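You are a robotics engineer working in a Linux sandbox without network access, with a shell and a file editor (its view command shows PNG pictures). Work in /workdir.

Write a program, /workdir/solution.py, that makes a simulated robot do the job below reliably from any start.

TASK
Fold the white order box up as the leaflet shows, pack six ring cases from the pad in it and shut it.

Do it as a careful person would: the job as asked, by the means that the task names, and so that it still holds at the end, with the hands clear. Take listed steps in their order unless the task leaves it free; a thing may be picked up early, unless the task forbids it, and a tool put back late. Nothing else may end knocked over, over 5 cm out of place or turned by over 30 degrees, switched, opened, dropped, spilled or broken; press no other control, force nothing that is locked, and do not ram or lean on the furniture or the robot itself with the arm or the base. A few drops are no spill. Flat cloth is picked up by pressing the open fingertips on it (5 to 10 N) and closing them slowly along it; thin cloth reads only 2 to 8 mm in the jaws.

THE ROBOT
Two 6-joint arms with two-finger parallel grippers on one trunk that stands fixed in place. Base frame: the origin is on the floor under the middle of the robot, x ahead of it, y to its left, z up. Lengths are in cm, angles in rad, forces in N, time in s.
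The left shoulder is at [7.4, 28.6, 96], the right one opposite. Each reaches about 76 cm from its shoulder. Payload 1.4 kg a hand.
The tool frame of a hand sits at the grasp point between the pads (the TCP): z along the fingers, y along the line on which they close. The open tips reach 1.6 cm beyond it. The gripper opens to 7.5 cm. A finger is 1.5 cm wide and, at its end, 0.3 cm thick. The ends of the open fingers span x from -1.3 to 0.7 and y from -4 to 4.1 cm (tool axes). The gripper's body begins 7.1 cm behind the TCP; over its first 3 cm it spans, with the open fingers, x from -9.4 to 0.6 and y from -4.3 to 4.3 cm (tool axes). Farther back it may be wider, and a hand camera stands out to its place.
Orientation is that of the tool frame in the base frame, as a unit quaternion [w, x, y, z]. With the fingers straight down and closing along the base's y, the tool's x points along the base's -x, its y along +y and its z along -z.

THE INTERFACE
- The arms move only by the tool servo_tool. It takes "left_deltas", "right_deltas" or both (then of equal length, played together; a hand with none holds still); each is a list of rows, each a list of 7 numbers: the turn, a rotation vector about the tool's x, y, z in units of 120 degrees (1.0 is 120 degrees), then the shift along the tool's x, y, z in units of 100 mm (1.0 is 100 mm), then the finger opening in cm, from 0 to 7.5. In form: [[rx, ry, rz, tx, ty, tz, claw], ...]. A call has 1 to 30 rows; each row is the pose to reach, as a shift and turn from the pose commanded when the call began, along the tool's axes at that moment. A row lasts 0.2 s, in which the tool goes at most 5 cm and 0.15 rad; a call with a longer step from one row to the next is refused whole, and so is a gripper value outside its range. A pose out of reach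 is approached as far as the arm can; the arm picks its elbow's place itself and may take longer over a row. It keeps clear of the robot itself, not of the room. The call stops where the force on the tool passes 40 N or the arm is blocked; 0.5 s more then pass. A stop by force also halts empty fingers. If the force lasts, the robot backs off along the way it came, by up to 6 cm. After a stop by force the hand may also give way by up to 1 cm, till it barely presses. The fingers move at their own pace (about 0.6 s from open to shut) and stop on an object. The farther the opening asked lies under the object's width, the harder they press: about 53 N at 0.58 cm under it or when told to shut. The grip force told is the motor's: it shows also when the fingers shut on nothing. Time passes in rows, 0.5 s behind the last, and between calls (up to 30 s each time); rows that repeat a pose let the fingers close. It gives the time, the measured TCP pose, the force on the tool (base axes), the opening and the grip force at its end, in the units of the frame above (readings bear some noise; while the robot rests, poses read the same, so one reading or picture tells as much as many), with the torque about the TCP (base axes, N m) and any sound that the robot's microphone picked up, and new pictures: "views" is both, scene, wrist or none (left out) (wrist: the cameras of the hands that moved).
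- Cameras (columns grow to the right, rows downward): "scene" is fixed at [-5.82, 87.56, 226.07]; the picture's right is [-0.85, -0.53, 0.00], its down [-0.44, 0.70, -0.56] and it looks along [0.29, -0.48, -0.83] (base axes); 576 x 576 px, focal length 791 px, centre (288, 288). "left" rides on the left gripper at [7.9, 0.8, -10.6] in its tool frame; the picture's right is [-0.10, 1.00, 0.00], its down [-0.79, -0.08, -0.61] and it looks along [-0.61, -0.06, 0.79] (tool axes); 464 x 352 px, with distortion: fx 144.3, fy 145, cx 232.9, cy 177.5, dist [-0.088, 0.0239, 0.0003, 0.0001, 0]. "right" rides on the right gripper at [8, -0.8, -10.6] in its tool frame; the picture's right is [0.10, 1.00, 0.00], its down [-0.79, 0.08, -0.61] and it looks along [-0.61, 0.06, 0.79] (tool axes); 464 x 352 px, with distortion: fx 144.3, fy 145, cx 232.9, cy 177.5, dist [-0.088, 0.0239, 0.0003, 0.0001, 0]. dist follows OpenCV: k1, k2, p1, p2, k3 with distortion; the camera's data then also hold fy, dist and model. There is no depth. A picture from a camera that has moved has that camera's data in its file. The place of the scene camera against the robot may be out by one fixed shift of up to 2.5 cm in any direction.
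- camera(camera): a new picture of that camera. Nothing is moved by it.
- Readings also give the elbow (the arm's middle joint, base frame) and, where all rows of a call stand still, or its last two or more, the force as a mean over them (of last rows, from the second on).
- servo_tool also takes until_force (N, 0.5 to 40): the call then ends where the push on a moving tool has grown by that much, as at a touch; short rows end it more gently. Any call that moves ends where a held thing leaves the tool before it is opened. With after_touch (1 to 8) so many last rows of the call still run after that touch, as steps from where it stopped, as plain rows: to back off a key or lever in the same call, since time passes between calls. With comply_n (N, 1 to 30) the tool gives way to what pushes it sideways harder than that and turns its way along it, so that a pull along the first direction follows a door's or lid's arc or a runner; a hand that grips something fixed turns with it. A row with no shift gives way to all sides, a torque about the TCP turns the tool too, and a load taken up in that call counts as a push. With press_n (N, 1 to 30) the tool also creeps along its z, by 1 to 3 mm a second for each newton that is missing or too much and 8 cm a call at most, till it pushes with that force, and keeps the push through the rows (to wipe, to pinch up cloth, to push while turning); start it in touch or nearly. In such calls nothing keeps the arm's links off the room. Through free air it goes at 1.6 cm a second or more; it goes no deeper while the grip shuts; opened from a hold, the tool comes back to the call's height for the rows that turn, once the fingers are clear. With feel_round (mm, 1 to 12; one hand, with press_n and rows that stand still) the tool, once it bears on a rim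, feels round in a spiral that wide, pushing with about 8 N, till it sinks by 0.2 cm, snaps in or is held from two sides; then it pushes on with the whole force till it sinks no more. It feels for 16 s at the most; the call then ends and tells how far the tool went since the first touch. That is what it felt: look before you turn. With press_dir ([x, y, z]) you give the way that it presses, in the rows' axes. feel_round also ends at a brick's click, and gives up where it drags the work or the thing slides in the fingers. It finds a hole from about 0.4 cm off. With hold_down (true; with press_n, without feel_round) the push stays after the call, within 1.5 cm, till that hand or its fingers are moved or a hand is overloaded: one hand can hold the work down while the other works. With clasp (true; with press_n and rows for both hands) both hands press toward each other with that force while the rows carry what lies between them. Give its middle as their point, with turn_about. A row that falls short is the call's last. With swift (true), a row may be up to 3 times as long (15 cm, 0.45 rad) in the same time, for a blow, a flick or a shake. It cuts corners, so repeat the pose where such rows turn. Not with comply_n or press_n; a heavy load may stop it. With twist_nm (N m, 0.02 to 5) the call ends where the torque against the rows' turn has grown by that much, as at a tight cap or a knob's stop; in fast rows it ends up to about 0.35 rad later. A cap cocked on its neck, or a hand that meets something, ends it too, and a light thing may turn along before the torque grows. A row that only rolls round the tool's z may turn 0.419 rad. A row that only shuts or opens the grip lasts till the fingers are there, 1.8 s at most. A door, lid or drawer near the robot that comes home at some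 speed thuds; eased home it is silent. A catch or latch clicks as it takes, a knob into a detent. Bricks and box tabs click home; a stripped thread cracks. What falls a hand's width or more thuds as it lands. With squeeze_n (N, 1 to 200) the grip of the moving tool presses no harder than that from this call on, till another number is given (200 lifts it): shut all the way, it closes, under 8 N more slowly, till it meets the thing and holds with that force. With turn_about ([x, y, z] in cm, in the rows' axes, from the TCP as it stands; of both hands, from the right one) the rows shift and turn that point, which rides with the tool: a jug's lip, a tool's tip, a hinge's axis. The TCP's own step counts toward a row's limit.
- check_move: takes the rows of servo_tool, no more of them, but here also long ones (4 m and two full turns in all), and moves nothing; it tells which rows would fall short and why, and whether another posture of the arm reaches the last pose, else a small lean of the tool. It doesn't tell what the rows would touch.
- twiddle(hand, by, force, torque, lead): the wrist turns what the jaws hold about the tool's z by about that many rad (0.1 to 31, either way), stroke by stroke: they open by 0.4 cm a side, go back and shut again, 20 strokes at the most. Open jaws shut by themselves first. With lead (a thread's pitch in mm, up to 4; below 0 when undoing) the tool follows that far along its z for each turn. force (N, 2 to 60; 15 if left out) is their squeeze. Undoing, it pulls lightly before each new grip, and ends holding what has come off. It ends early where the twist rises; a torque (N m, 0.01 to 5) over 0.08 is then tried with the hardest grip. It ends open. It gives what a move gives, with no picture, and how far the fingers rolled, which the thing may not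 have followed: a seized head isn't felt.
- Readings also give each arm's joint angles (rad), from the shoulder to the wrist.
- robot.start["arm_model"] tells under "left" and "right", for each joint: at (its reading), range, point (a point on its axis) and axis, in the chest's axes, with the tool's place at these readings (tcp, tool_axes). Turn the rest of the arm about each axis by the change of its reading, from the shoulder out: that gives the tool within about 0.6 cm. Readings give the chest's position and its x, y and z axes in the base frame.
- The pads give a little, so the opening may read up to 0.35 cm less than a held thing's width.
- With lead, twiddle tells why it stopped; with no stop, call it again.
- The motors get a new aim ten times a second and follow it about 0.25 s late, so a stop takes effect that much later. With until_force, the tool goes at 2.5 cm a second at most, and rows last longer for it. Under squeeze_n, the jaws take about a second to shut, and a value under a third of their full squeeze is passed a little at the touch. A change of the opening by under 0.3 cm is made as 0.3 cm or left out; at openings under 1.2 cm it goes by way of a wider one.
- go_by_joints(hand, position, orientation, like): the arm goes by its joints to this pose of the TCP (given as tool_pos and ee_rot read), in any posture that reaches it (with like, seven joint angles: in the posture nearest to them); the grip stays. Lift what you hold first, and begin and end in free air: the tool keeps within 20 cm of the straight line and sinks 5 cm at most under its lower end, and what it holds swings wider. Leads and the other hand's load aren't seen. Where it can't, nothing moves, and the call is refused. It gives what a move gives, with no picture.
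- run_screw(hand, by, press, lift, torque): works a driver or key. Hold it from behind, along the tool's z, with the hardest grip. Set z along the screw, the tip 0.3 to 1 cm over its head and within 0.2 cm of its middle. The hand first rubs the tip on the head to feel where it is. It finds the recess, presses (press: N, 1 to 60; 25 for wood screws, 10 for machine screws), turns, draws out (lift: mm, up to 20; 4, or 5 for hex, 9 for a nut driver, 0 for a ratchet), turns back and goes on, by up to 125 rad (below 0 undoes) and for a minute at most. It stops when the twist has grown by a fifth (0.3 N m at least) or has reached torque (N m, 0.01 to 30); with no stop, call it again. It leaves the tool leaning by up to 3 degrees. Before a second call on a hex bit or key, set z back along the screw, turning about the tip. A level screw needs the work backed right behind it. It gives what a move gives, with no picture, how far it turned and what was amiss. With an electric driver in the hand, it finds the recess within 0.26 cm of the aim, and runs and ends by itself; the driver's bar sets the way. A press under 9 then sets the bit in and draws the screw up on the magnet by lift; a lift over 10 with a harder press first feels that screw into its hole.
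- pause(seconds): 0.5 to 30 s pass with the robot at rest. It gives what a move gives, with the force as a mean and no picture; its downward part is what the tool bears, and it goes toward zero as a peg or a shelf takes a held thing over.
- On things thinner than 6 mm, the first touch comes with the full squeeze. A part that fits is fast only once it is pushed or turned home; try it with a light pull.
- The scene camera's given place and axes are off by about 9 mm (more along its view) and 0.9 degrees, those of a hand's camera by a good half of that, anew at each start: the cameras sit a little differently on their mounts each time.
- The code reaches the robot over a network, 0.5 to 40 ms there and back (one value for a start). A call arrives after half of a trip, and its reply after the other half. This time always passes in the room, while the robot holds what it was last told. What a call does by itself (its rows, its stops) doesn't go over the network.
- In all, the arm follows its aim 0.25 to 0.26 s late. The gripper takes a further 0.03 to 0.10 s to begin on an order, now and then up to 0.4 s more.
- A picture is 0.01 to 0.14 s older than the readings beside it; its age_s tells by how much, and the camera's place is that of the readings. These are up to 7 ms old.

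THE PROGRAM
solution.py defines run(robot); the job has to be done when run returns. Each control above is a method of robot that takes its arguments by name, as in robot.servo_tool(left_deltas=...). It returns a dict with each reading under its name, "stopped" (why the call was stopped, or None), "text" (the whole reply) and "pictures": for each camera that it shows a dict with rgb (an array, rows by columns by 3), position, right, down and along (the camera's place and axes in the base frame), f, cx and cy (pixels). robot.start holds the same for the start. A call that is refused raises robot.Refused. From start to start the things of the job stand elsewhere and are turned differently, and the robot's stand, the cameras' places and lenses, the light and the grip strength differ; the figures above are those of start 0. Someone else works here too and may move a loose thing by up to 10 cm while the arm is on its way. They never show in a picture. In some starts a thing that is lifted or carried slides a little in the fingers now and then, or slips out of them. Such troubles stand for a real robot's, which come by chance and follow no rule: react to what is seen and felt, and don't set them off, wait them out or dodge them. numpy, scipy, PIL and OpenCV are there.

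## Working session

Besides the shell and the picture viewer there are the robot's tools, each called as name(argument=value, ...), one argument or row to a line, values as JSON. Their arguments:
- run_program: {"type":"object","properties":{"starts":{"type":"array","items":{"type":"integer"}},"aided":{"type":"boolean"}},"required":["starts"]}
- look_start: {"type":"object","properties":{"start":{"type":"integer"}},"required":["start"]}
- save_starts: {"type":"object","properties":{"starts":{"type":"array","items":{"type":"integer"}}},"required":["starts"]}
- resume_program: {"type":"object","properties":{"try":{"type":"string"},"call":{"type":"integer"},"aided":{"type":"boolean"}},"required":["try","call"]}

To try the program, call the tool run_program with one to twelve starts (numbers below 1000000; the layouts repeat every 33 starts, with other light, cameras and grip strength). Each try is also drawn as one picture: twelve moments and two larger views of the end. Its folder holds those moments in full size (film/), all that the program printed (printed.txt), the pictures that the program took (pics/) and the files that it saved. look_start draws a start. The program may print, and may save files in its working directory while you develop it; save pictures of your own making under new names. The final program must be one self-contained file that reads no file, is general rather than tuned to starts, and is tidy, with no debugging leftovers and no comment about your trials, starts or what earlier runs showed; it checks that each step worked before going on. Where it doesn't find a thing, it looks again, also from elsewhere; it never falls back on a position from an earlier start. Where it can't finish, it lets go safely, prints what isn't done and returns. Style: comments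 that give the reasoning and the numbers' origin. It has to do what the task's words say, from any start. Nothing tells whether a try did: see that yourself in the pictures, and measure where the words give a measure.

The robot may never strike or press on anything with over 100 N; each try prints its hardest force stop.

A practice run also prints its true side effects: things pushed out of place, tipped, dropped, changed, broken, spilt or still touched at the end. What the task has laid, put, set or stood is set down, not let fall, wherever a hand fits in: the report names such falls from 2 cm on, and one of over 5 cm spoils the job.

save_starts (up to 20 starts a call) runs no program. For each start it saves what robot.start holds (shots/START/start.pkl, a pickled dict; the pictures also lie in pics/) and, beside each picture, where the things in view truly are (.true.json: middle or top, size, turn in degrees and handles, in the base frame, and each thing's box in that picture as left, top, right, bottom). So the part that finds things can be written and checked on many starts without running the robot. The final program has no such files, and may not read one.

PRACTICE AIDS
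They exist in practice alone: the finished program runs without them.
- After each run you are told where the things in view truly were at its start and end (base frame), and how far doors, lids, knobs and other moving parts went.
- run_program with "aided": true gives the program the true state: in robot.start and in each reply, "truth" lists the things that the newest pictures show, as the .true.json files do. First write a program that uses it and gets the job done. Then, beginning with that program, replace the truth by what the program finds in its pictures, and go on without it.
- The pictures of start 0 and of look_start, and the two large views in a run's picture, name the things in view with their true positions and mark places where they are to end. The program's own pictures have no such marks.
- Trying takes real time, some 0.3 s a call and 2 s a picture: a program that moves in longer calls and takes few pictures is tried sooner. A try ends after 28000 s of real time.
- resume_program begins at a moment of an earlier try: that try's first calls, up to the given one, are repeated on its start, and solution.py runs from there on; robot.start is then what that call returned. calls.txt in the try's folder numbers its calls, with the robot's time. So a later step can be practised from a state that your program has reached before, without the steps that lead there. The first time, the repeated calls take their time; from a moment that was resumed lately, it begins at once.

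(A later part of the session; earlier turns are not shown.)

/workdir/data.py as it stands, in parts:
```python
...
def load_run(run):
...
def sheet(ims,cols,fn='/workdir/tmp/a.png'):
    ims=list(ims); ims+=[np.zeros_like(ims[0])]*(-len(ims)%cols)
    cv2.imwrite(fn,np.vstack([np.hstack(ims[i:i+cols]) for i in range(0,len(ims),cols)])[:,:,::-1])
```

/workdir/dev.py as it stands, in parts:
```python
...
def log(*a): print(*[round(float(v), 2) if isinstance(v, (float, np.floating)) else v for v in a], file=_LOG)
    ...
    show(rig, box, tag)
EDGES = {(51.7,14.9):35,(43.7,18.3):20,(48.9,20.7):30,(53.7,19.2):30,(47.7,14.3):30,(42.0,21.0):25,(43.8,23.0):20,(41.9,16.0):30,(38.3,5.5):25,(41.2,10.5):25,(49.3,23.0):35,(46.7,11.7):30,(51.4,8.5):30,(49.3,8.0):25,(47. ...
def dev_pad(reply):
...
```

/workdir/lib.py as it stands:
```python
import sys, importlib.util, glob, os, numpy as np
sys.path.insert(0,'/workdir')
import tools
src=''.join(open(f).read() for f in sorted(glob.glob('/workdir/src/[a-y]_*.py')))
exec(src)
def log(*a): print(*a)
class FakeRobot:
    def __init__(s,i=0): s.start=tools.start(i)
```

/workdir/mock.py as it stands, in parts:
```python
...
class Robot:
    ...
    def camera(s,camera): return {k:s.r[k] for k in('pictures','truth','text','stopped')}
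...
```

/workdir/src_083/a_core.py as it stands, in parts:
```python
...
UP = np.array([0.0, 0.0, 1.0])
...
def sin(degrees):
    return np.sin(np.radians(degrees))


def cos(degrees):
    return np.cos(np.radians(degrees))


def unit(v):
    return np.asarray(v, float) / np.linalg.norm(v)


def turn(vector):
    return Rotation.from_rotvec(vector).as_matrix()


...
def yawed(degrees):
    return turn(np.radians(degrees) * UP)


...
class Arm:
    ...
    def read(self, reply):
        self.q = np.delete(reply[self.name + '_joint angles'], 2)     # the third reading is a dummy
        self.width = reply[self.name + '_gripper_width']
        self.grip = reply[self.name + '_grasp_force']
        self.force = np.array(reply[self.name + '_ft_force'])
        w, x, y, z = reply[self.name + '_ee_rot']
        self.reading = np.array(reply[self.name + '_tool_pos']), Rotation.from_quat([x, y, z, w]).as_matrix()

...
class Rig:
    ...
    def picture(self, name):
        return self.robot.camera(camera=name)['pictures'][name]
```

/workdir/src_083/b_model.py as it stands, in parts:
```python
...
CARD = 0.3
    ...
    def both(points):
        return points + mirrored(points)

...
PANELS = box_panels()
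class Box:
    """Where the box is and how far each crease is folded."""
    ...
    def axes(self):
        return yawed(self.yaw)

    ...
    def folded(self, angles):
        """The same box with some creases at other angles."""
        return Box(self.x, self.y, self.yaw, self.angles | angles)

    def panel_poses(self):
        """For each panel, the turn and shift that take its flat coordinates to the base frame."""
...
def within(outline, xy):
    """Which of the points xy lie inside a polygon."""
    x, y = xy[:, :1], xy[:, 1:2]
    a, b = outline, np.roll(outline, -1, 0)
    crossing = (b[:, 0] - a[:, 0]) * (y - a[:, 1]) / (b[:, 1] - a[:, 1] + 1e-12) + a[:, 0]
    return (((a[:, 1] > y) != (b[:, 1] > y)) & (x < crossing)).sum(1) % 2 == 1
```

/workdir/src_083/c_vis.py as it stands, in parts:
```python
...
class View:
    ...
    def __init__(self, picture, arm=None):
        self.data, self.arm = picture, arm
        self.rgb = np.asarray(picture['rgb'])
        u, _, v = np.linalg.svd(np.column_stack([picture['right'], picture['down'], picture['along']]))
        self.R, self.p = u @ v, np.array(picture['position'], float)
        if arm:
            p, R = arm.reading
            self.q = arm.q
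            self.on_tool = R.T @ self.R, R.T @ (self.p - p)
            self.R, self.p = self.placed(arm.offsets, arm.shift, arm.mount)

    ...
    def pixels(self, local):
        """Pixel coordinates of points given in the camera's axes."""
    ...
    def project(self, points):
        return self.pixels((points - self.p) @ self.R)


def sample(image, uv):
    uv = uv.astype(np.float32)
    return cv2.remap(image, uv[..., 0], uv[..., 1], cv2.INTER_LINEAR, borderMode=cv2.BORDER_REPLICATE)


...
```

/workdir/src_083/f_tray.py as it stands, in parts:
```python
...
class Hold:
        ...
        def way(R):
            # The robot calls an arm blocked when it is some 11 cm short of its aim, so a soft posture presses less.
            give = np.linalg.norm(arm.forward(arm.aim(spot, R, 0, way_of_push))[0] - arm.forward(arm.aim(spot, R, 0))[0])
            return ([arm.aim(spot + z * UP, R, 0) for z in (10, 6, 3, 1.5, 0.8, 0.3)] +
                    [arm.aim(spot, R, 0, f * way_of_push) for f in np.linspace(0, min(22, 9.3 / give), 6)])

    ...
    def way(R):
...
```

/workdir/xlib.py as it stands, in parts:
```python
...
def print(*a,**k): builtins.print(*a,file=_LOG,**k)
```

View /workdir/tmp/a.png

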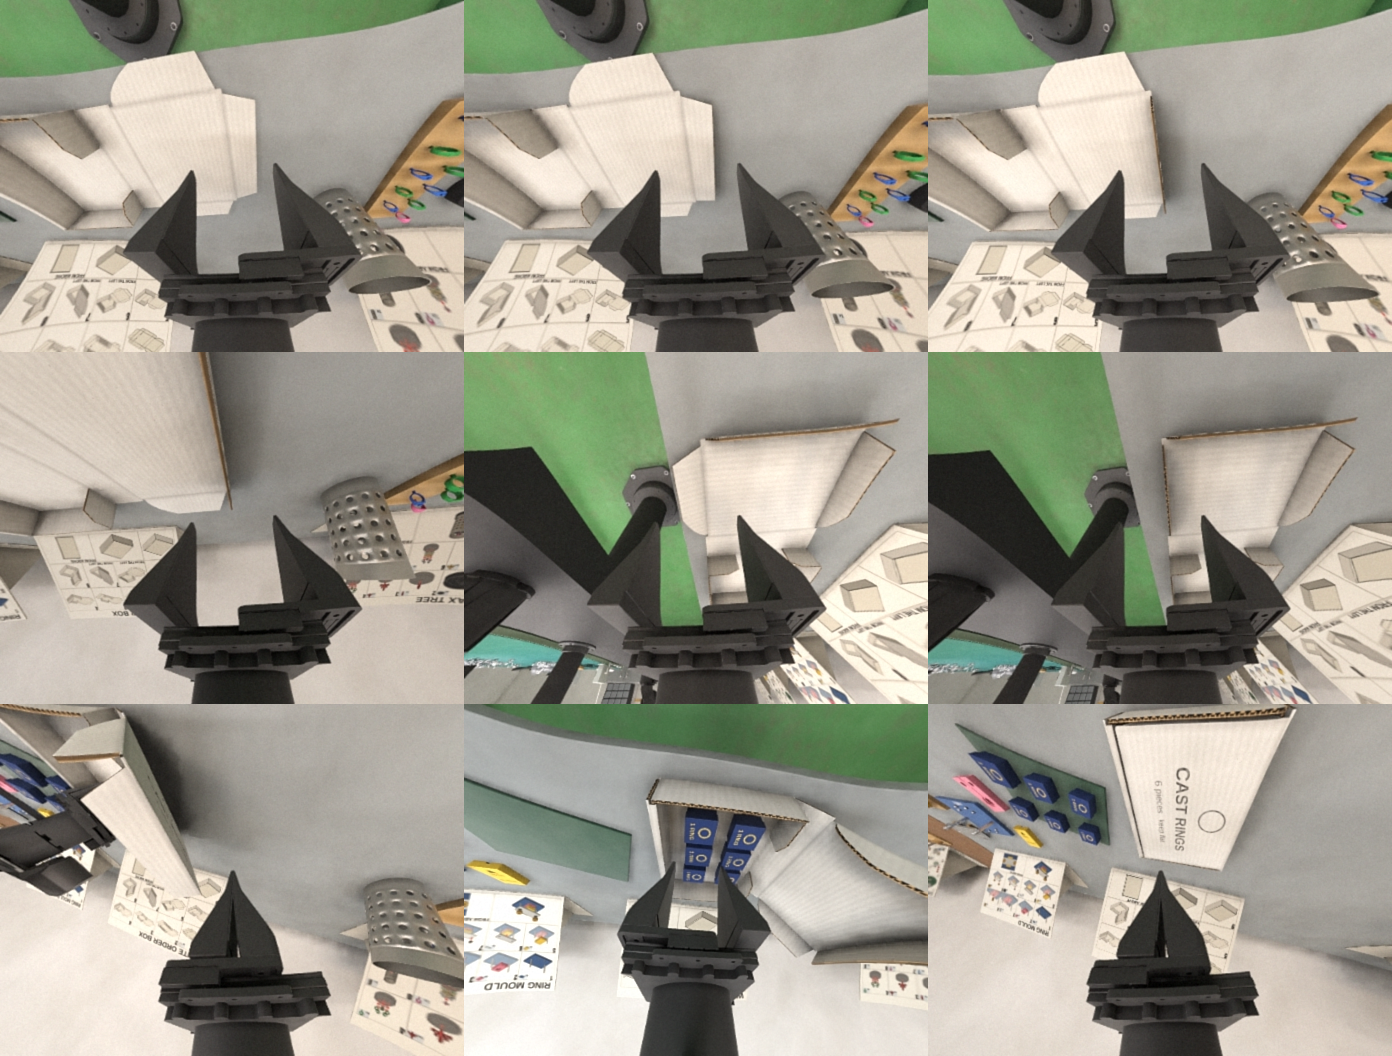

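```bash
cd /workdir; cat > src/c_wtrack.py <<'E'


# ------------------------------------------------------------------------------- following the box

def panel_edges(step=0.7):
    """For each panel, points along its rim and its crease as the blank lies flat: place, outward normal, is it cut."""
    edges = {}
    for name, (parent, point, axis, outline) in PANELS.items():
        rows = []
        for a, b in zip(outline, np.roll(outline, -1, 0)):
            count, normal = max(1, round(np.linalg.norm(b - a) / step)), unit([b[1] - a[1], a[0] - b[0]])
            for p in a + (b - a) * ((np.arange(count) + 0.5) / count)[:, None]:
                joined = [other for other in PANELS if other != name and within(PANELS[other][3], [p + 0.1 * normal])[0]]
                if joined in ([], [parent]):
                    rows.append([*p, CARD / 2, *normal, 0, not joined])
        if name == 'floor':                     # the two slots look like cut edges from above
            rows += [[s * X, -7.67, CARD / 2, 0, 0, 1, 1] for s in (1, -1) for X in np.arange(4.2, 7.2, step)]
        edges[name] = np.array(rows, float)
    return edges


EDGES = panel_edges()
BINS = 8                                        # directions in which a picture's edges are told apart


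def with_children(names):
    names = set(names)
    for name, (parent, *_) in PANELS.items():
        if parent in names:
            names.add(name)
    return [name for name in PANELS if name in names]


class Clues:
    """How much each pixel of a picture speaks for an edge of the card, from -0.3 (against) to 0.7.

    There is a layer for steps in each direction and one for the brown lines of cut faces.
    """

    def __init__(self, view):
        self.view = view
        rgb = view.rgb.astype(np.float32)
        grey = rgb.mean(2)
        white = np.percentile(grey, 90)
        smooth = cv2.GaussianBlur(np.log(rgb + 0.1 * white), (0, 0), 0.9)
        gx, gy = (cv2.Sobel(smooth, -1, *order, scale=1 / 8) for order in ((1, 0), (0, 1)))
        steps = np.array([np.sqrt(((gx * cos(a) + gy * sin(a)) ** 2).mean(2)) for a in np.arange(BINS) * 180 / BINS])
        strongest = cv2.dilate(steps.max(0), np.ones((5, 5)))
        steps = (steps / (strongest + 0.004)) ** 3 * np.clip((strongest - 0.008) / 0.02, 0, 1)
        line = cv2.GaussianBlur(cv2.morphologyEx(smooth[..., 2], cv2.MORPH_BLACKHAT, np.ones((7, 7))), (0, 0), 0.8)
        line = (line / (cv2.dilate(line, np.ones((5, 5))) + 0.01)) ** 2 * np.clip((line - 0.03) / 0.1, 0, 1)
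        # The hands, which are black, say nothing either way.
        dark = cv2.morphologyEx((grey < 0.36 * white).astype(np.uint8), cv2.MORPH_OPEN, np.ones((5, 5)))
        clear = 1 - cv2.dilate(dark, np.ones((7, 7))).astype(np.float32)
        clear[:3] = clear[-3:] = clear[:, :3] = clear[:, -3:] = 0
        self.clear = clear
        self.sharp = ((np.concatenate([steps, [line]]) - 0.3) * clear).astype(np.float32)
        self.wide = np.array([cv2.dilate(layer, np.ones((3, 3))) for layer in self.sharp])

    def expected(self, box, names):
        """The points of these panels' edges that should show, with their layers and weights."""
        view, poses, parts = self.view, box.panel_poses(), []
        for name in names:
            (R, t), rows = poses[name], EDGES[name]
            if abs(box.angles[name]) < 25:      # a crease that is hardly bent doesn't show
                rows = rows[rows[:, 6] > 0]
            parts.append(np.c_[rows[:, :3] @ R.T + t, rows[:, 3:6] @ R.T, np.tile(R[:, 2], (len(rows), 1)), rows[:, 6]])
        points, out, face, cut = np.split(np.concatenate(parts), [3, 6, 9], 1)
        cut, sight = cut[:, 0] > 0, view.p - points
        distance = np.linalg.norm(sight, axis=1)
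        brown = cut & ((sight * out).sum(1) / distance * CARD * view.data['f'] / distance > 0.6)
        points = points + CARD / 2 * face * (np.sign((sight * face).sum(1)) * ~brown)[:, None]
        shows = ((points - view.p) @ view.R)[:, 2] > 0.35 * distance
        for name, (R, t) in poses.items():
            local, eye = (points - t) @ R - CARD / 2 * UP, (view.p - t) @ R - CARD / 2 * UP
            share = local[:, 2] / (local[:, 2] - eye[2] + 1e-9)
            behind = (share > 0) & (share < 1) & (abs(local[:, 2]) > 0.2)
            if behind.any():
                shows[behind] &= ~within(PANELS[name][3], (local + share[:, None] * (eye - local))[behind])
        along = np.cross(face, out) + 0.1 * box.axes[:, 0] * (abs((face * out).sum(1)) > 0.9)[:, None]
        du, dv = (view.project(points + 0.1 * along) - view.project(points)).T
        layer = np.where(brown, BINS, np.round(np.arctan2(du, -dv) / np.pi * BINS).astype(int) % BINS)
        weight = np.clip(np.hypot(du, dv) * 2, 0.3, 1) * np.where(cut, 1, 0.5)
        return points[shows], layer[shows], weight[shows]

    def at(self, points, layer, wide=False):
        layers = self.wide if wide else self.sharp
        _, height, width = layers.shape
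        uv = np.clip(self.view.project(points), 0, [width - 1, height - 1])
        uv[..., 1] += height * layer
        return sample(layers.reshape(-1, width), uv.reshape(-1, uv.shape[-2], 2)).reshape(uv.shape[:-1])

    def score(self, box, names, wide=False):
        points, layer, weight = self.expected(box, names)
        return self.at(points, layer, wide) @ weight if len(points) else 0.0


def slide_to_fit(box, clues, names, reach, step, swing, wide):
    """Try the box at shifts of up to `reach` and turns of up to `swing`, and put it where its edges fit best."""
    shifts = np.array([(x, y, 0) for x, y in product(np.arange(-reach, reach + 1e-6, step), repeat=2)])
    turns = np.linspace(-swing, swing, 2 * int(np.ceil(swing / step / 4)) + 1)
    scores = np.zeros((len(turns), len(shifts)))
    for clue in clues:
        points, layer, weight = clue.expected(box, names)
        if len(points):
            for row, angle in zip(scores, turns):
                turned = (points - box.at(0, 0)) @ yawed(angle).T + box.at(0, 0)
                row += clue.at((turned + shifts[:, None]).astype(np.float32), layer, wide) @ weight
    i, j = np.unravel_index(np.argmax(scores), scores.shape)
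    box.x, box.y, box.yaw = box.x + shifts[j, 0], box.y + shifts[j, 1], box.yaw + turns[i]


def bend_to_fit(box, clues, name, angles, wide):
    moved = with_children([name])
    box.angles[name] = max(angles, key=lambda a: sum(c.score(box.folded({name: a}), moved, wide) for c in clues))


def agreement(box, clues, names=PANELS):
    """The share of the expected edges that the pictures show, and how many points that rests on."""
    total = count = 0
    for clue in clues:
        points, layer, weight = clue.expected(box, names)
        if len(points):
            total += clue.at(points, layer) @ weight
            count += sample(clue.clear, clue.view.project(points)[None])[0] @ weight
    return total / max(count, 1) + 0.3, count


def follow(box, clues, loose=(), reach=3.0, swing=9):
    """Fit the box's place, and the angles of the `loose` creases, to pictures."""
    steady = [name for name in PANELS if name not in with_children(loose)]
    slide_to_fit(box, clues, steady, reach, 0.3, swing, True)
    slide_to_fit(box, clues, steady, 0.3, 0.1, 1.2, False)
    for name in loose:
        bend_to_fit(box, clues, name, np.arange(0, 126, 3), True)
    for _ in range(2):
        for name in loose:
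            bend_to_fit(box, clues, name, box.angles[name] + np.arange(-3, 3.1), False)
        slide_to_fit(box, clues, PANELS, 0.15, 0.05, 0.6, False)
    return agreement(box, clues)
E
sed -i 's/^    x, y = xy\[:, :1\], xy\[:, 1:2\]/    x, y = np.asarray(xy)[:, :1], np.asarray(xy)[:, 1:2]/' src/b_model.py
sed -i 's/^EDGES = {(51.7/DEV_EDGES = {(51.7/' dev.py
cat > t40.py <<'E'
exec(open('/workdir/data.py').read())
import time
rng=np.random.default_rng(0)
for run in sys.argv[1:]:
    for i,(tag,v,true,seen) in enumerate(load_run(run)):
        loose=[n for n in PANELS if n in tag]
        b=Box(true.x+rng.uniform(-2,2),true.y+rng.uniform(-2,2),true.yaw+rng.uniform(-5,5),dict(true.angles))
        for n in loose: b.angles[n]=45
        t=time.time(); c=[Clues(v)]; t1=time.time(); q=follow(b,c,loose); t2=time.time()
        print(run,i,tag[:22].ljust(22),'err %5.2f %5.2f %5.1f'%(b.x-true.x,b.y-true.y,b.yaw-true.yaw),'q %.2f %3d true %.2f'%(*q,agreement(true,c)[0]),[(round(true.angles[n]),round(b.angles[n])) for n in loose],'%.2f %.2f'%(t1-t,t2-t1))
E
python3 t40.py 071_start19 074_start11
```

```text
071_start19 0 move by left side to 4 err -0.10 -0.07  -0.5 q 0.58 165 true 0.53 [(0, -2)] 0.09 0.12
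071_start19 1 move by left side to 4 err -0.13 -0.25  -0.4 q 0.57 163 true 0.48 [(1, -3)] 0.05 0.12
071_start19 2 move by left side to 4 err -0.17 -0.18   0.0 q 0.53 163 true 0.46 [(1, 24)] 0.05 0.11
071_start19 3 move by left side to 4 err -0.11  0.51   0.3 q 0.52 190 true 0.38 [(0, 23)] 0.06 0.15
071_start19 4 move by left side to 4 err -0.12 -0.17  -0.2 q 0.56 166 true 0.50 [(18, 22)] 0.05 0.12
071_start19 5 left side 1 0 lean 44  err  0.05  0.15  -0.3 q 0.45 194 true 0.37 [(47, 84)] 0.05 0.14
071_start19 6 left side 1 0 lean 44  err -0.00  0.09  -0.2 q 0.51 192 true 0.46 [(77, 76)] 0.05 0.15
071_start19 7 left side 1 0 lean 44  err -0.00  0.03  -0.1 q 0.50 189 true 0.45 [(80, 78)] 0.05 0.16
071_start19 8 right side -1 0 lean 5 err  0.21  0.28   0.1 q 0.39 192 true 0.38 [(1, 28)] 0.05 0.16
071_start19 9 right side -1 0 lean 5 err  0.27  0.24   0.4 q 0.44 188 true 0.26 [(19, 26)] 0.05 0.16
071_start19 10 right side -1 0 lean 5 err  0.25  0.21  -0.3 q 0.39 167 true 0.14 [(80, 80)] 0.05 0.19
071_start19 11 inner wall -1 0 lean 5 err  0.14 -0.25   0.2 q 0.41 201 true 0.23 [(0, -1)] 0.05 0.17
071_start19 12 inner wall -1 0 lean 5 err -0.01 -0.54   0.6 q 0.36 216 true 0.29 [(20, 31)] 0.05 0.17
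071_start19 13 left back ear          err -0.12  0.39   0.1 q 0.37 239 true 0.26 [(89, 93)] 0.05 0.22
071_start19 14 right back ear         err  0.13  0.65  -0.4 q 0.48 139 true 0.28 [(85, 89)] 0.05 0.13
071_start19 15 left front ear         err  0.21 -0.54  -0.1 q 0.31 182 true 0.21 [(91, 94)] 0.05 0.20
071_start19 16 right front ear        err  0.09 -0.22   0.1 q 0.45 113 true 0.28 [(83, 80)] 0.05 0.12
071_start19 17 right side             err  0.36  0.11   0.1 q 0.44 200 true 0.17 [(64, 64)] 0.05 0.18
071_start19 18 right side             err  0.09  0.10   0.0 q 0.42 180 true 0.32 [(81, 81)] 0.05 0.17
071_start19 19 left side              err -0.06 -0.03  -0.2 q 0.40 218 true 0.36 [(63, 63)] 0.05 0.16
071_start19 20 left side              err -0.13 -0.06   0.0 q 0.42 208 true 0.31 [(80, 80)] 0.05 0.16
071_start19 21 raised                 err  0.32 -0.41  -0.1 q 0.29 193 true 0.14 [] 0.05 0.16
074_start11 0 move by left side to 4 err  0.15 -0.43  -0.2 q 0.38 174 true 0.27 [(89, 87)] 0.05 0.16
074_start11 1 lid flap 1 3 lean 58   err  0.02  0.72   1.1 q 0.21  57 true 0.12 [(0, 123), (0, 63)] 0.05 0.24
074_start11 2 lid flap 1 3 lean 58   err -0.09  0.52   0.4 q 0.21  51 true 0.19 [(0, 122), (0, 47)] 0.05 0.25
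074_start11 3 lid flap 1 3 lean 58   err -0.60  0.48  -1.9 q 0.17  44 true 0.21 [(0, 115), (20, 121)] 0.05 0.22
074_start11 4 lid flap 1 3 lean 58   err -0.25  0.64  -0.4 q 0.20  57 true 0.15 [(0, 117), (87, 70)] 0.05 0.24
074_start11 5 rolled                 err  0.04  0.27   0.5 q 0.44 138 true 0.25 [] 0.05 0.12
074_start11 6 rolled                 err -0.79  0.29  -0.1 q 0.26 241 true 0.12 [] 0.05 0.19
074_start11 7 right lid wing 1 0 lea err  0.13  0.16   0.4 q 0.36 201 true 0.42 [(0, 2), (21, 24)] 0.05 0.22
074_start11 8 right lid wing 1 0 lea err -0.04  0.42  -0.3 q 0.32 185 true 0.36 [(0, 4), (88, 83)] 0.05 0.21
074_start11 9 left lid wing -1 0 lea err -0.30  0.22   0.3 q 0.41 201 true 0.19 [(0, 1), (25, 25)] 0.05 0.22
074_start11 10 left lid wing -1 0 lea err -0.10  0.54   0.3 q 0.33 200 true 0.22 [(0, 4), (82, 84)] 0.05 0.20
074_start11 11 left lid wing -1 0 lea err -0.16  0.42  -0.2 q 0.34 208 true 0.27 [(0, 3), (90, 89)] 0.05 0.22
074_start11 12 flat                   err -0.29 -0.06   0.1 q 0.34 213 true 0.20 [] 0.05 0.18
074_start11 13 started                err -0.29  0.62  -1.3 q 0.24 187 true 0.19 [] 0.05 0.20
074_start11 14 back up                err -2.89  2.58  -0.4 q 0.16 127 true 0.06 [] 0.05 0.12
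074_start11 15 shut                   err -0.34 -1.12  -0.2 q 0.33 151 true 0.13 [] 0.05 0.14
074_start11 16 end                    err  0.33 -0.25   0.3 q 0.33 135 true 0.10 [] 0.05 0.12
```

```bash
cd /workdir; cat >> data.py <<'E'
def draw_fit(c,box,scale=3,crop=None):
    v=c.view; im=cv2.resize(v.rgb,None,fx=scale,fy=scale,interpolation=cv2.INTER_CUBIC)
    P,l,w=c.expected(box,PANELS); e=c.at(P,l); uv=v.project(P)
    for u,ee,ll in zip((uv+0.5)*scale,e,l):
        col=(0,200,0) if ee>0.2 else (255,0,0) if ee<-0.05 else (0,0,255)
        cv2.circle(im,(int(u[0]),int(u[1])),2 if ll==BINS else 1,col,-1)
    if crop: im=im[crop[1]*scale:crop[3]*scale,crop[0]*scale:crop[2]*scale]
    return im
E
python3 - <<'E'
exec(open('/workdir/data.py').read())
A=load_run('071_start19'); B=load_run('074_start11')
ims=[]
for (tag,v,true,seen),crop in ((A[8],(130,0,400,230)),(A[18],(200,0,464,230)),(B[9],(190,40,460,270)),(B[3],(0,20,270,250))):
    c=Clues(v); b=true.folded({}); follow(b,[c]); print(b.x-true.x,b.y-true.y,b.yaw-true.yaw)
    im=draw_fit(c,b,3,crop); ims.append(im[:690,:790])
sheet(ims,2)
E
```

```text
0.05000000000000426 0.29999999999999716 0.0
0.10000000000000142 0.09999999999999787 0.0
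-0.20000000000000284 0.1499999999999968 0.19999999999999996
-0.10000000000000142 0.1499999999999968 0.0
```

View /workdir/tmp/a.png

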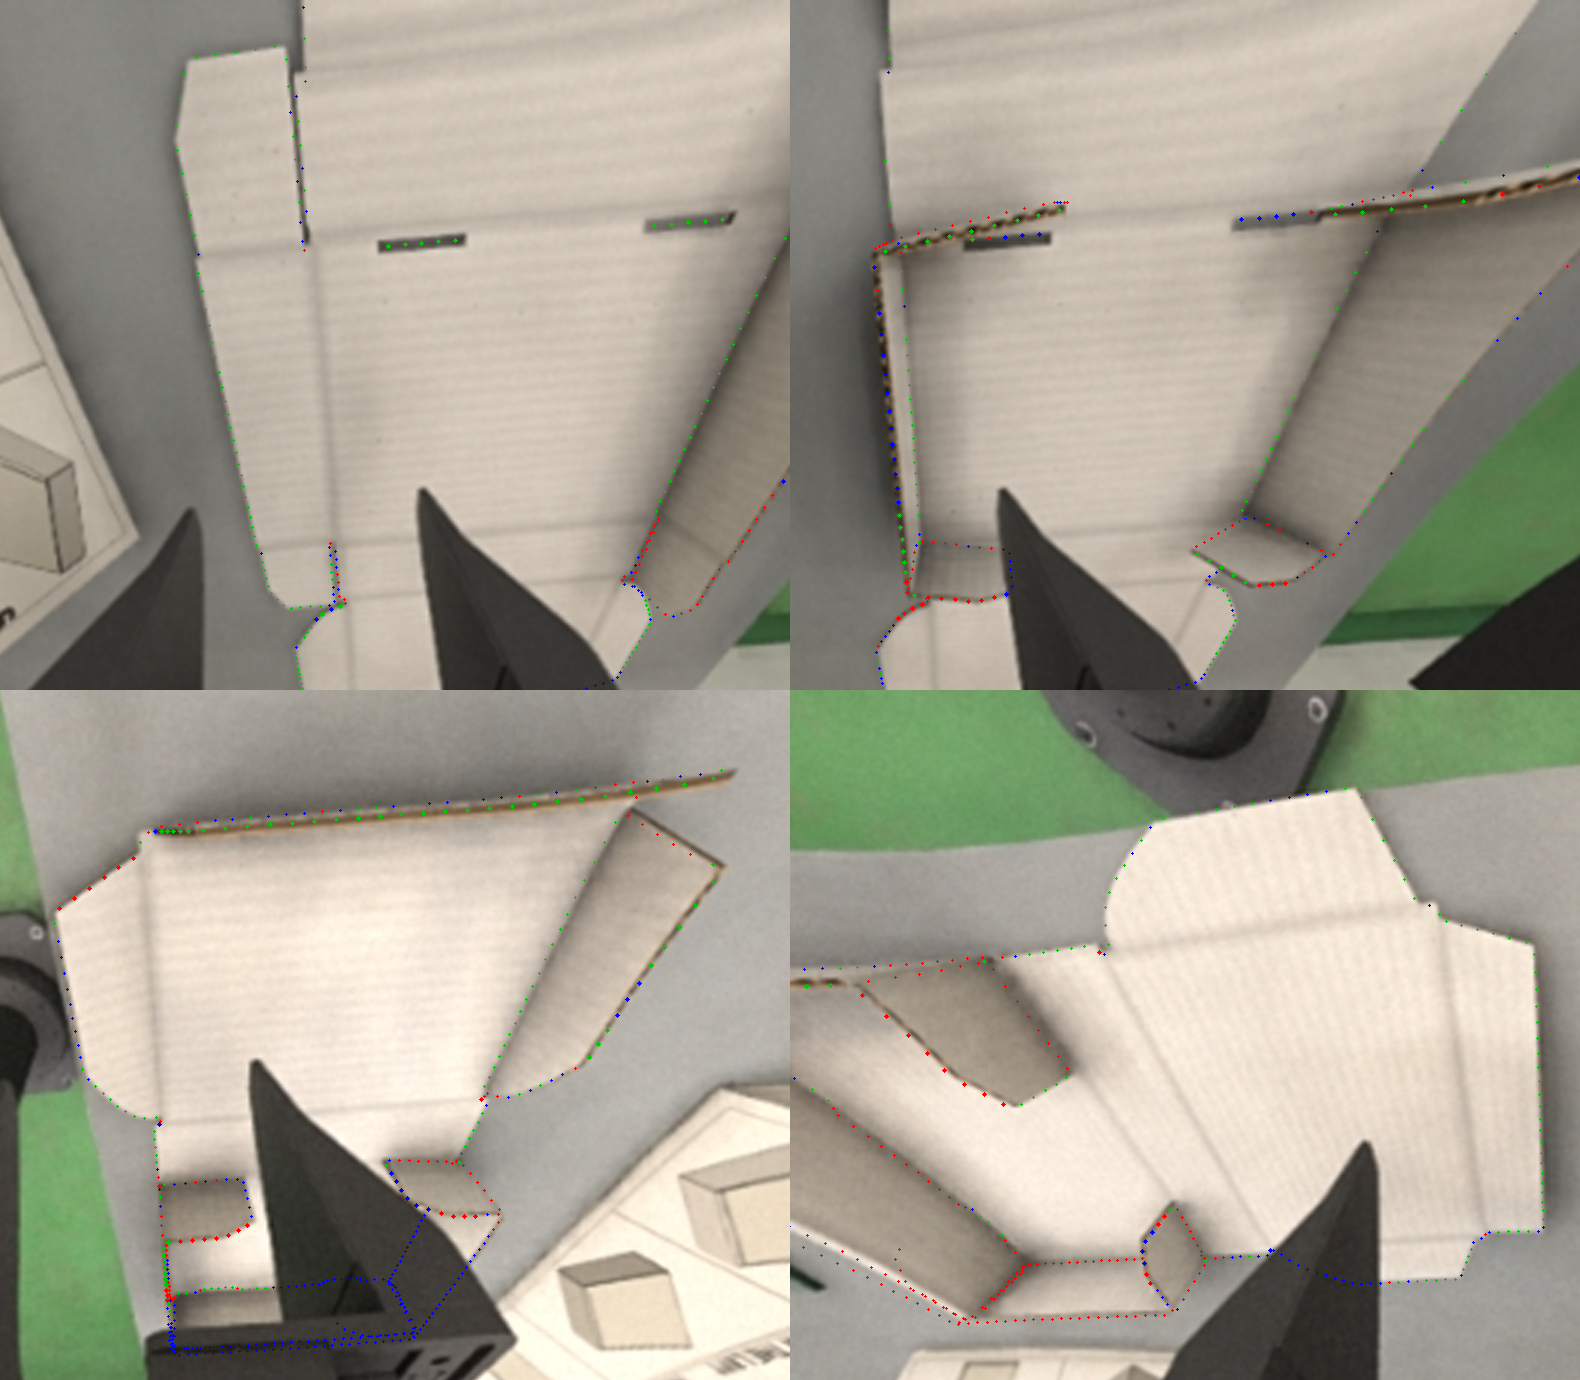

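```bash
cd /workdir; python3 - <<'E'
s=open('src/c_wtrack.py').read()
a=s.index('class Clues:')
s=s[:a]+'''class Clues:
    """How much each pixel of a picture looks like an edge of the card, from 0 to 1, for each direction of the edge."""

    def __init__(self, view):
        self.view = view
        rgb = view.rgb.astype(np.float32)
        grey = rgb.mean(2)
        white = np.percentile(grey, 90)
        smooth = cv2.GaussianBlur(np.log(rgb + 0.1 * white), (0, 0), 0.9)
        x, y = (cv2.Sobel(smooth, -1, *order, scale=1 / 8) for order in ((1, 0), (0, 1)))
        xx, xy, yy = (cv2.Sobel(smooth, -1, *order, scale=1 / 4) for order in ((2, 0), (1, 1), (0, 2)))
        energy = []
        for c, s in zip(cos(np.arange(BINS) * 180 / BINS), sin(np.arange(BINS) * 180 / BINS)):
            # An edge is a step, or the dark line of a cut face, or both.
            step, line = x * c + y * s, np.maximum(0, xx * c * c + 2 * xy * c * s + yy * s * s)
            energy += [np.sqrt((step ** 2 + 1.4 * line ** 2).mean(2))]
        strongest = cv2.dilate(np.max(energy, 0), np.ones((5, 5)))
        # The hands, which are black, say nothing either way.
        dark = cv2.morphologyEx((grey < 0.33 * white).astype(np.uint8), cv2.MORPH_OPEN, np.ones((5, 5)))
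        self.clear = 1 - cv2.dilate(dark, np.ones((7, 7))).astype(np.float32)
        self.clear[:3] = self.clear[-3:] = self.clear[:, :3] = self.clear[:, -3:] = 0
        likeness = (np.array(energy) / (strongest + 0.002)) ** 2 * np.clip((strongest - 0.012) / 0.025, 0, 1)
        self.layers = ((likeness - CHANCE) * self.clear).astype(np.float32)

    def expected(self, box, names):
        """The points of these panels' edges that should show: place, normal in the picture, weight and panel."""
        view, poses, parts = self.view, box.panel_poses(), []
        for name in names:
            (R, t), rows = poses[name], EDGES[name]
            parent = PANELS[name][0]
            # A crease shows only where it is an outline, with one of its two panels turned away.
            if not parent or (view.p - t) @ R[:, 2] * ((view.p - poses[parent][1]) @ poses[parent][0][:, 2]) > 0:
                rows = rows[rows[:, 6] > 0]
            parts.append(np.c_[rows[:, :3] @ R.T + t, rows[:, 3:6] @ R.T, np.tile(R[:, 2], (len(rows), 1)), rows[:, 6],
                               np.full(len(rows), list(PANELS).index(name))])
        points, out, face, cut, panel = np.split(np.concatenate(parts), [3, 6, 9, 10], 1)
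        sight = view.p - points
        sight /= np.linalg.norm(sight, axis=1)[:, None]
        # Where the cut face is turned away, the edge is the rim of the face toward the camera.
        hidden = np.clip(1 - 4 * (sight * out).sum(1), 0, 1)
        points = points + CARD / 2 * face * (np.sign((sight * face).sum(1)) * hidden)[:, None]
        shows = sight @ view.R[:, 2] < -0.35
        for name, (R, t) in poses.items():
            local, eye = (points - t) @ R - CARD / 2 * UP, (view.p - t) @ R - CARD / 2 * UP
            share = local[:, 2] / (local[:, 2] - eye[2] + 1e-9)
            behind = (share > 0) & (share < 1) & (abs(local[:, 2]) > 0.2)
            shows[behind] &= ~within(PANELS[name][3], (local + share[:, None] * (eye - local))[behind])
        du, dv = (view.project(points + 0.1 * np.cross(face, out)) - view.project(points)).T
        length = np.hypot(du, dv) + 1e-9
        weight = np.clip(length * 2, 0.2, 1) * (0.5 + 0.5 * cut[:, 0])
        return points[shows], (np.c_[-dv, du] / length[:, None])[shows], weight[shows], panel[shows, 0].astype(int)

    def at(self, uv, normal):
        """The evidence at these pixels, for edges with these normals."""
        _, height, width = self.layers.shape
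        uv = np.clip(uv, 0, [width - 1, height - 1])
        uv[..., 1] += height * (np.round(np.arctan2(normal[:, 1], normal[:, 0]) / np.pi * BINS) % BINS)
        return sample(self.layers.reshape(-1, width), uv.reshape(-1, *uv.shape[-2:])).reshape(uv.shape[:-1])

    def score(self, box, names):
        points, normal, weight, _ = self.expected(box, names)
        return self.at(self.view.project(points), normal) @ weight if len(points) else 0.0


def slide_to_fit(box, clues, names, reach, swing, step=0.3):
    """Try the box at shifts of up to `reach` and turns of up to `swing`, and put it where its edges fit best."""
    shifts = np.array([(x, y, 0) for x, y in product(np.arange(-reach, reach + 1e-6, step), repeat=2)])
    turns = np.linspace(-swing, swing, 2 * int(np.ceil(swing / step / 4)) + 1)
    scores = np.zeros((len(turns), len(shifts)))
    for clue in clues:
        points, normal, weight, _ = clue.expected(box, names)
        for row, angle in zip(scores, turns if len(points) else []):
            turned = (points - box.at(0, 0)) @ yawed(angle).T + box.at(0, 0)
            row += clue.at(clue.view.project(turned + shifts[:, None]), normal) @ weight
    i, j = np.unravel_index(np.argmax(scores), scores.shape)
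    box.x, box.y, box.yaw = box.x + shifts[j, 0], box.y + shifts[j, 1], box.yaw + turns[i]


def refine(box, clues, loose, span):
    """One least-squares step toward the edges within `span` pixels. The cameras may give a little, as their poses err."""
    names, count = list(PANELS), 3 + len(loose)
    poses, size = box.panel_poses(), count + 6 * len(clues)
    spread = np.r_[2, 2, 0.1, [0.15] * len(loose), [*[np.radians(0.35)] * 3, *[0.15] * 3] * len(clues)]
    A, b = np.diag(spread ** -2.0), np.zeros(size)
    for i, clue in enumerate(clues):
        view, own = clue.view, slice(count + 6 * i, count + 6 * i + 6)
        points, normal, weight, panel = clue.expected(box, names)
        if not len(points):
            continue
        uv, s = view.project(points), np.arange(-span, span + 0.1, 0.25)
        profile = clue.at(uv + s[:, None, None] * normal, normal) - 0.15 * (s[:, None] / span) ** 2
        peak = np.maximum(0, profile - profile.max(0) + 0.15)
        found = s @ peak / peak.sum(0)
        weight = weight * (profile.max(0) > 0.1) * (abs(found) < span - 0.3) / (1 + (found / (0.35 * span)) ** 2) / 1.5 ** 2
        motions = np.zeros((size, len(points), 3))
        motions[:2], motions[2] = np.eye(3)[:2, None], np.cross(UP, points - box.at(0, 0))
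        for motion, name in zip(motions[3:], loose):
            (R, t), (_, point, axis, _) = poses[name], PANELS[name]
            moved = np.isin(panel, [names.index(n) for n in with_children([name])])
            motion[moved] = np.cross(R @ axis, points[moved] - R @ point - t)
        motions[own] = [*-np.cross(np.eye(3)[:, None], points - view.p), *-np.eye(3)[:, None].repeat(len(points), 1)]
        J = ((view.project(points + 1e-3 * motions) - uv) * normal).sum(2) / 1e-3
        A += J * weight @ J.T
        b += J @ (weight * found)
        b[own] -= view.nudge / spread[own] ** 2
    step = np.linalg.solve(A, b)
    box.x, box.y, box.yaw = box.x + step[0], box.y + step[1], box.yaw + np.degrees(step[2])
    for name, change in zip(loose, np.degrees(step[3:])):
        box.angles[name] += change
    for clue, own in zip(clues, step[count:].reshape(-1, 6)):
        clue.view.R, clue.view.p = turn(own[:3]) @ clue.view.R, clue.view.p + own[3:]
        clue.view.nudge += own


def agreement(box, clues, names=PANELS):
    """The share of the expected edges that the pictures show, and how many points that rests on."""
    total = count = 0
    for clue in clues:
        points, normal, weight, _ = clue.expected(box, names)
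        if len(points):
            uv = clue.view.project(points)
            total += clue.at(uv, normal) @ weight
            count += sample(clue.clear, uv[None])[0] @ weight
    return total / max(count, 1) + CHANCE, count


def follow(box, clues, loose=(), reach=3.0, swing=9):
    """Fit the box's place, and the angles of the `loose` creases, to pictures."""
    slide_to_fit(box, clues, [name for name in PANELS if name not in with_children(loose)], reach, swing)
    for name in loose:
        moved = with_children([name])
        box.angles[name] = max(np.arange(0.0, 126, 3), key=lambda a: sum(c.score(box.folded({name: a}), moved) for c in clues))
    for span in (3, 3, 2.5, 2, 2):
        refine(box, clues, loose, span)
    return agreement(box, clues)
'''
s=s.replace("rows += [[s * X, -7.67, CARD / 2, 0, 0, 1, 1]","rows += [[s * X, -7.67, CARD / 2, 0, 1, 0, 1]")
s=s.replace("BINS = 8  ","CHANCE = 0.3                                    # a pixel that looks less like an edge than this speaks against one\nBINS = 8  ")
open('src/c_wtrack.py','w').write(s)
s=open('src/c_vis.py').read()
s=s.replace("        self.R, self.p = u @ v, np.array(picture['position'], float)\n","        self.R, self.p, self.nudge = u @ v, np.array(picture['position'], float), np.zeros(6)\n")
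open('src/c_vis.py','w').write(s)
s=open('data.py').read()
s=s.replace("P,l,w=c.expected(box,PANELS); e=c.at(P,l); uv=v.project(P)","P,l,w,_=c.expected(box,PANELS); uv=v.project(P); e=c.at(uv,l)").replace("2 if ll==BINS else 1","2")
open('data.py','w').write(s)
s=open('t40.py').read()
s=s.replace("loose=[n for n in PANELS if n in tag]","loose=[n for n in PANELS if n in tag and n!='lid']").replace(" true %.2f'%(*q,agreement(true,c)[0])","'%q").replace(",'%.2f %.2f'%(t1-t,t2-t1)",",np.degrees(v.nudge[:3]).round(1),v.nudge[3:].round(2)")
open('t40.py','w').write(s)
E
python3 t40.py 071_start19 074_start11
```

```text
071_start19 0 move by left side to 4 err -0.10  0.05  -0.3 q 0.72 171 [(0, -2)] [ 0.2 -0.1 -0. ] [ 0.   -0.   -0.04]
071_start19 1 move by left side to 4 err -0.10 -0.04  -0.3 q 0.71 167 [(1, -2)] [ 0.3 -0.1 -0. ] [ 0.   -0.   -0.02]
071_start19 2 move by left side to 4 err -0.16  0.07  -0.0 q 0.71 167 [(1, -2)] [ 0.3 -0.1 -0. ] [-0.   -0.   -0.03]
071_start19 3 move by left side to 4 err -0.01  0.30   0.6 q 0.72 198 [(0, 1)] [-0.3 -0.   0. ] [ 0.   -0.    0.03]
071_start19 4 move by left side to 4 err -0.10  0.00  -0.1 q 0.72 172 [(18, 20)] [ 0.3 -0.  -0. ] [ 0.   -0.    0.02]
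071_start19 5 left side 1 0 lean 44  err  0.24  0.21   0.2 q 0.63 191 [(47, 42)] [-0.1 -0.1  0. ] [ 0.   -0.    0.09]
071_start19 6 left side 1 0 lean 44  err -0.05  0.24  -0.1 q 0.65 188 [(77, 77)] [-0.   0.2  0. ] [ 0. -0.  0.]
071_start19 7 left side 1 0 lean 44  err -0.05  0.16   0.1 q 0.64 186 [(80, 78)] [-0.1  0.1  0. ] [ 0.   -0.    0.02]
071_start19 8 right side -1 0 lean 5 err  0.03  0.18   0.2 q 0.65 178 [(1, 1)] [-0.2  0.2  0. ] [-0.   -0.    0.08]
071_start19 9 right side -1 0 lean 5 err  0.14  0.07   0.7 q 0.63 174 [(19, 23)] [-0.2  0.3  0. ] [0.   0.   0.06]
071_start19 10 right side -1 0 lean 5 err  0.43  0.25   0.6 q 0.51 158 [(80, 83)] [0. 0. 0.] [ 0.    0.   -0.04]
071_start19 11 inner wall -1 0 lean 5 err  0.18 -0.13  -0.2 q 0.65 190 [(0, 5)] [0.3 0.  0. ] [ 0.    0.   -0.04]
071_start19 12 inner wall -1 0 lean 5 err  0.10 -0.08   0.1 q 0.62 187 [(20, 21)] [ 0.3 -0.   0. ] [-0.    0.   -0.06]
071_start19 13 left back ear          err -0.00  0.16   0.2 q 0.60 231 [(89, 91)] [-0.3 -0.2  0. ] [-0.    0.   -0.11]
071_start19 14 right back ear         err  0.08  0.52  -0.3 q 0.65 134 [(85, 6)] [-0.2  0.1  0. ] [ 0.   -0.   -0.03]
071_start19 15 left front ear         err  0.36 -0.14  -0.1 q 0.60 176 [(91, 90)] [ 0.2 -0.2  0. ] [0.   0.   0.07]
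071_start19 16 right front ear        err  0.14 -0.26   0.0 q 0.63 107 [(83, 82)] [0.  0.1 0. ] [0.   0.   0.04]
071_start19 17 right side             err  0.18  0.03   0.2 q 0.62 176 [(64, 65)] [-0.2  0.3  0. ] [0. 0. 0.]
071_start19 18 right side             err  0.03  0.01   0.2 q 0.59 165 [(81, 82)] [-0.2  0.1 -0. ] [0. 0. 0.]
071_start19 19 left side              err -0.13 -0.07   0.0 q 0.61 195 [(63, 64)] [-0.1 -0.   0. ] [ 0.    0.   -0.02]
071_start19 20 left side              err -0.11 -0.10   0.0 q 0.55 200 [(80, 87)] [-0.1 -0.1  0. ] [ 0.    0.   -0.02]
071_start19 21 raised                 err  0.30 -0.23   0.1 q 0.61 184 [] [ 0.2  0.  -0. ] [-0.    0.    0.04]
074_start11 0 move by left side to 4 err -0.05 -0.26  -0.3 q 0.53 167 [(89, 89)] [ 0.1  0.2 -0. ] [-0.   -0.   -0.02]
074_start11 1 lid flap 1 3 lean 58   err -0.09  0.25   0.3 q 0.63 206 [(0, 3)] [-0.3 -0.2  0. ] [0.   0.   0.04]
074_start11 2 lid flap 1 3 lean 58   err -0.13  0.11  -0.1 q 0.63 202 [(0, 3)] [-0.4 -0.2  0. ] [0. 0. 0.]
074_start11 3 lid flap 1 3 lean 58   err -0.15  0.04  -0.2 q 0.64 204 [(20, 20)] [-0.3 -0.1 -0. ] [-0.   -0.   -0.02]
074_start11 4 lid flap 1 3 lean 58   err -0.13  0.23   0.2 q 0.59 216 [(87, 88)] [-0.3 -0.1  0. ] [0.   0.   0.03]
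074_start11 5 rolled                 err -0.11  0.35  -0.6 q 0.54 129 [] [-0.2  0.  -0. ] [-0.   -0.    0.03]
074_start11 6 rolled                 err -0.22  0.07   0.1 q 0.58 217 [] [-0.3 -0.2  0. ] [0.   0.   0.06]
074_start11 7 right lid wing 1 0 lea err  0.00 -0.07  -0.1 q 0.64 181 [(21, 23)] [-0.1 -0.1  0. ] [ 0.   -0.    0.01]
074_start11 8 right lid wing 1 0 lea err -0.01 -0.13  -0.1 q 0.60 186 [(88, 90)] [-0.2 -0.2 -0. ] [-0.    0.    0.01]
074_start11 9 left lid wing -1 0 lea err -0.12  0.08   0.4 q 0.61 181 [(25, 27)] [-0.2 -0.1 -0. ] [-0. -0.  0.]
074_start11 10 left lid wing -1 0 lea err -0.07  0.01   0.2 q 0.59 184 [(82, 83)] [-0.2 -0.1  0. ] [-0.    0.    0.07]
074_start11 11 left lid wing -1 0 lea err -0.04  0.01   0.1 q 0.58 181 [(90, 90)] [-0.2 -0.1  0. ] [-0.    0.    0.05]
074_start11 12 flat                   err -0.31 -0.26  -0.1 q 0.57 197 [] [-0.2 -0.2  0. ] [ 0.   -0.    0.06]
074_start11 13 started                err -0.22  0.78  -1.1 q 0.40 181 [] [ 0.2 -0.3 -0. ] [ 0. -0.  0.]
074_start11 14 back up                err -2.63  2.79   0.2 q 0.24 106 [] [0.2 0.  0. ] [ 0.   -0.   -0.05]
074_start11 15 shut                   err -0.13 -1.15  -0.1 q 0.44 119 [] [ 0.1  0.  -0. ] [-0.   -0.   -0.02]
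074_start11 16 end                    err  0.26 -0.18   0.7 q 0.48 115 [] [-0.2  0.5 -0. ] [ 0.   -0.   -0.05]
```

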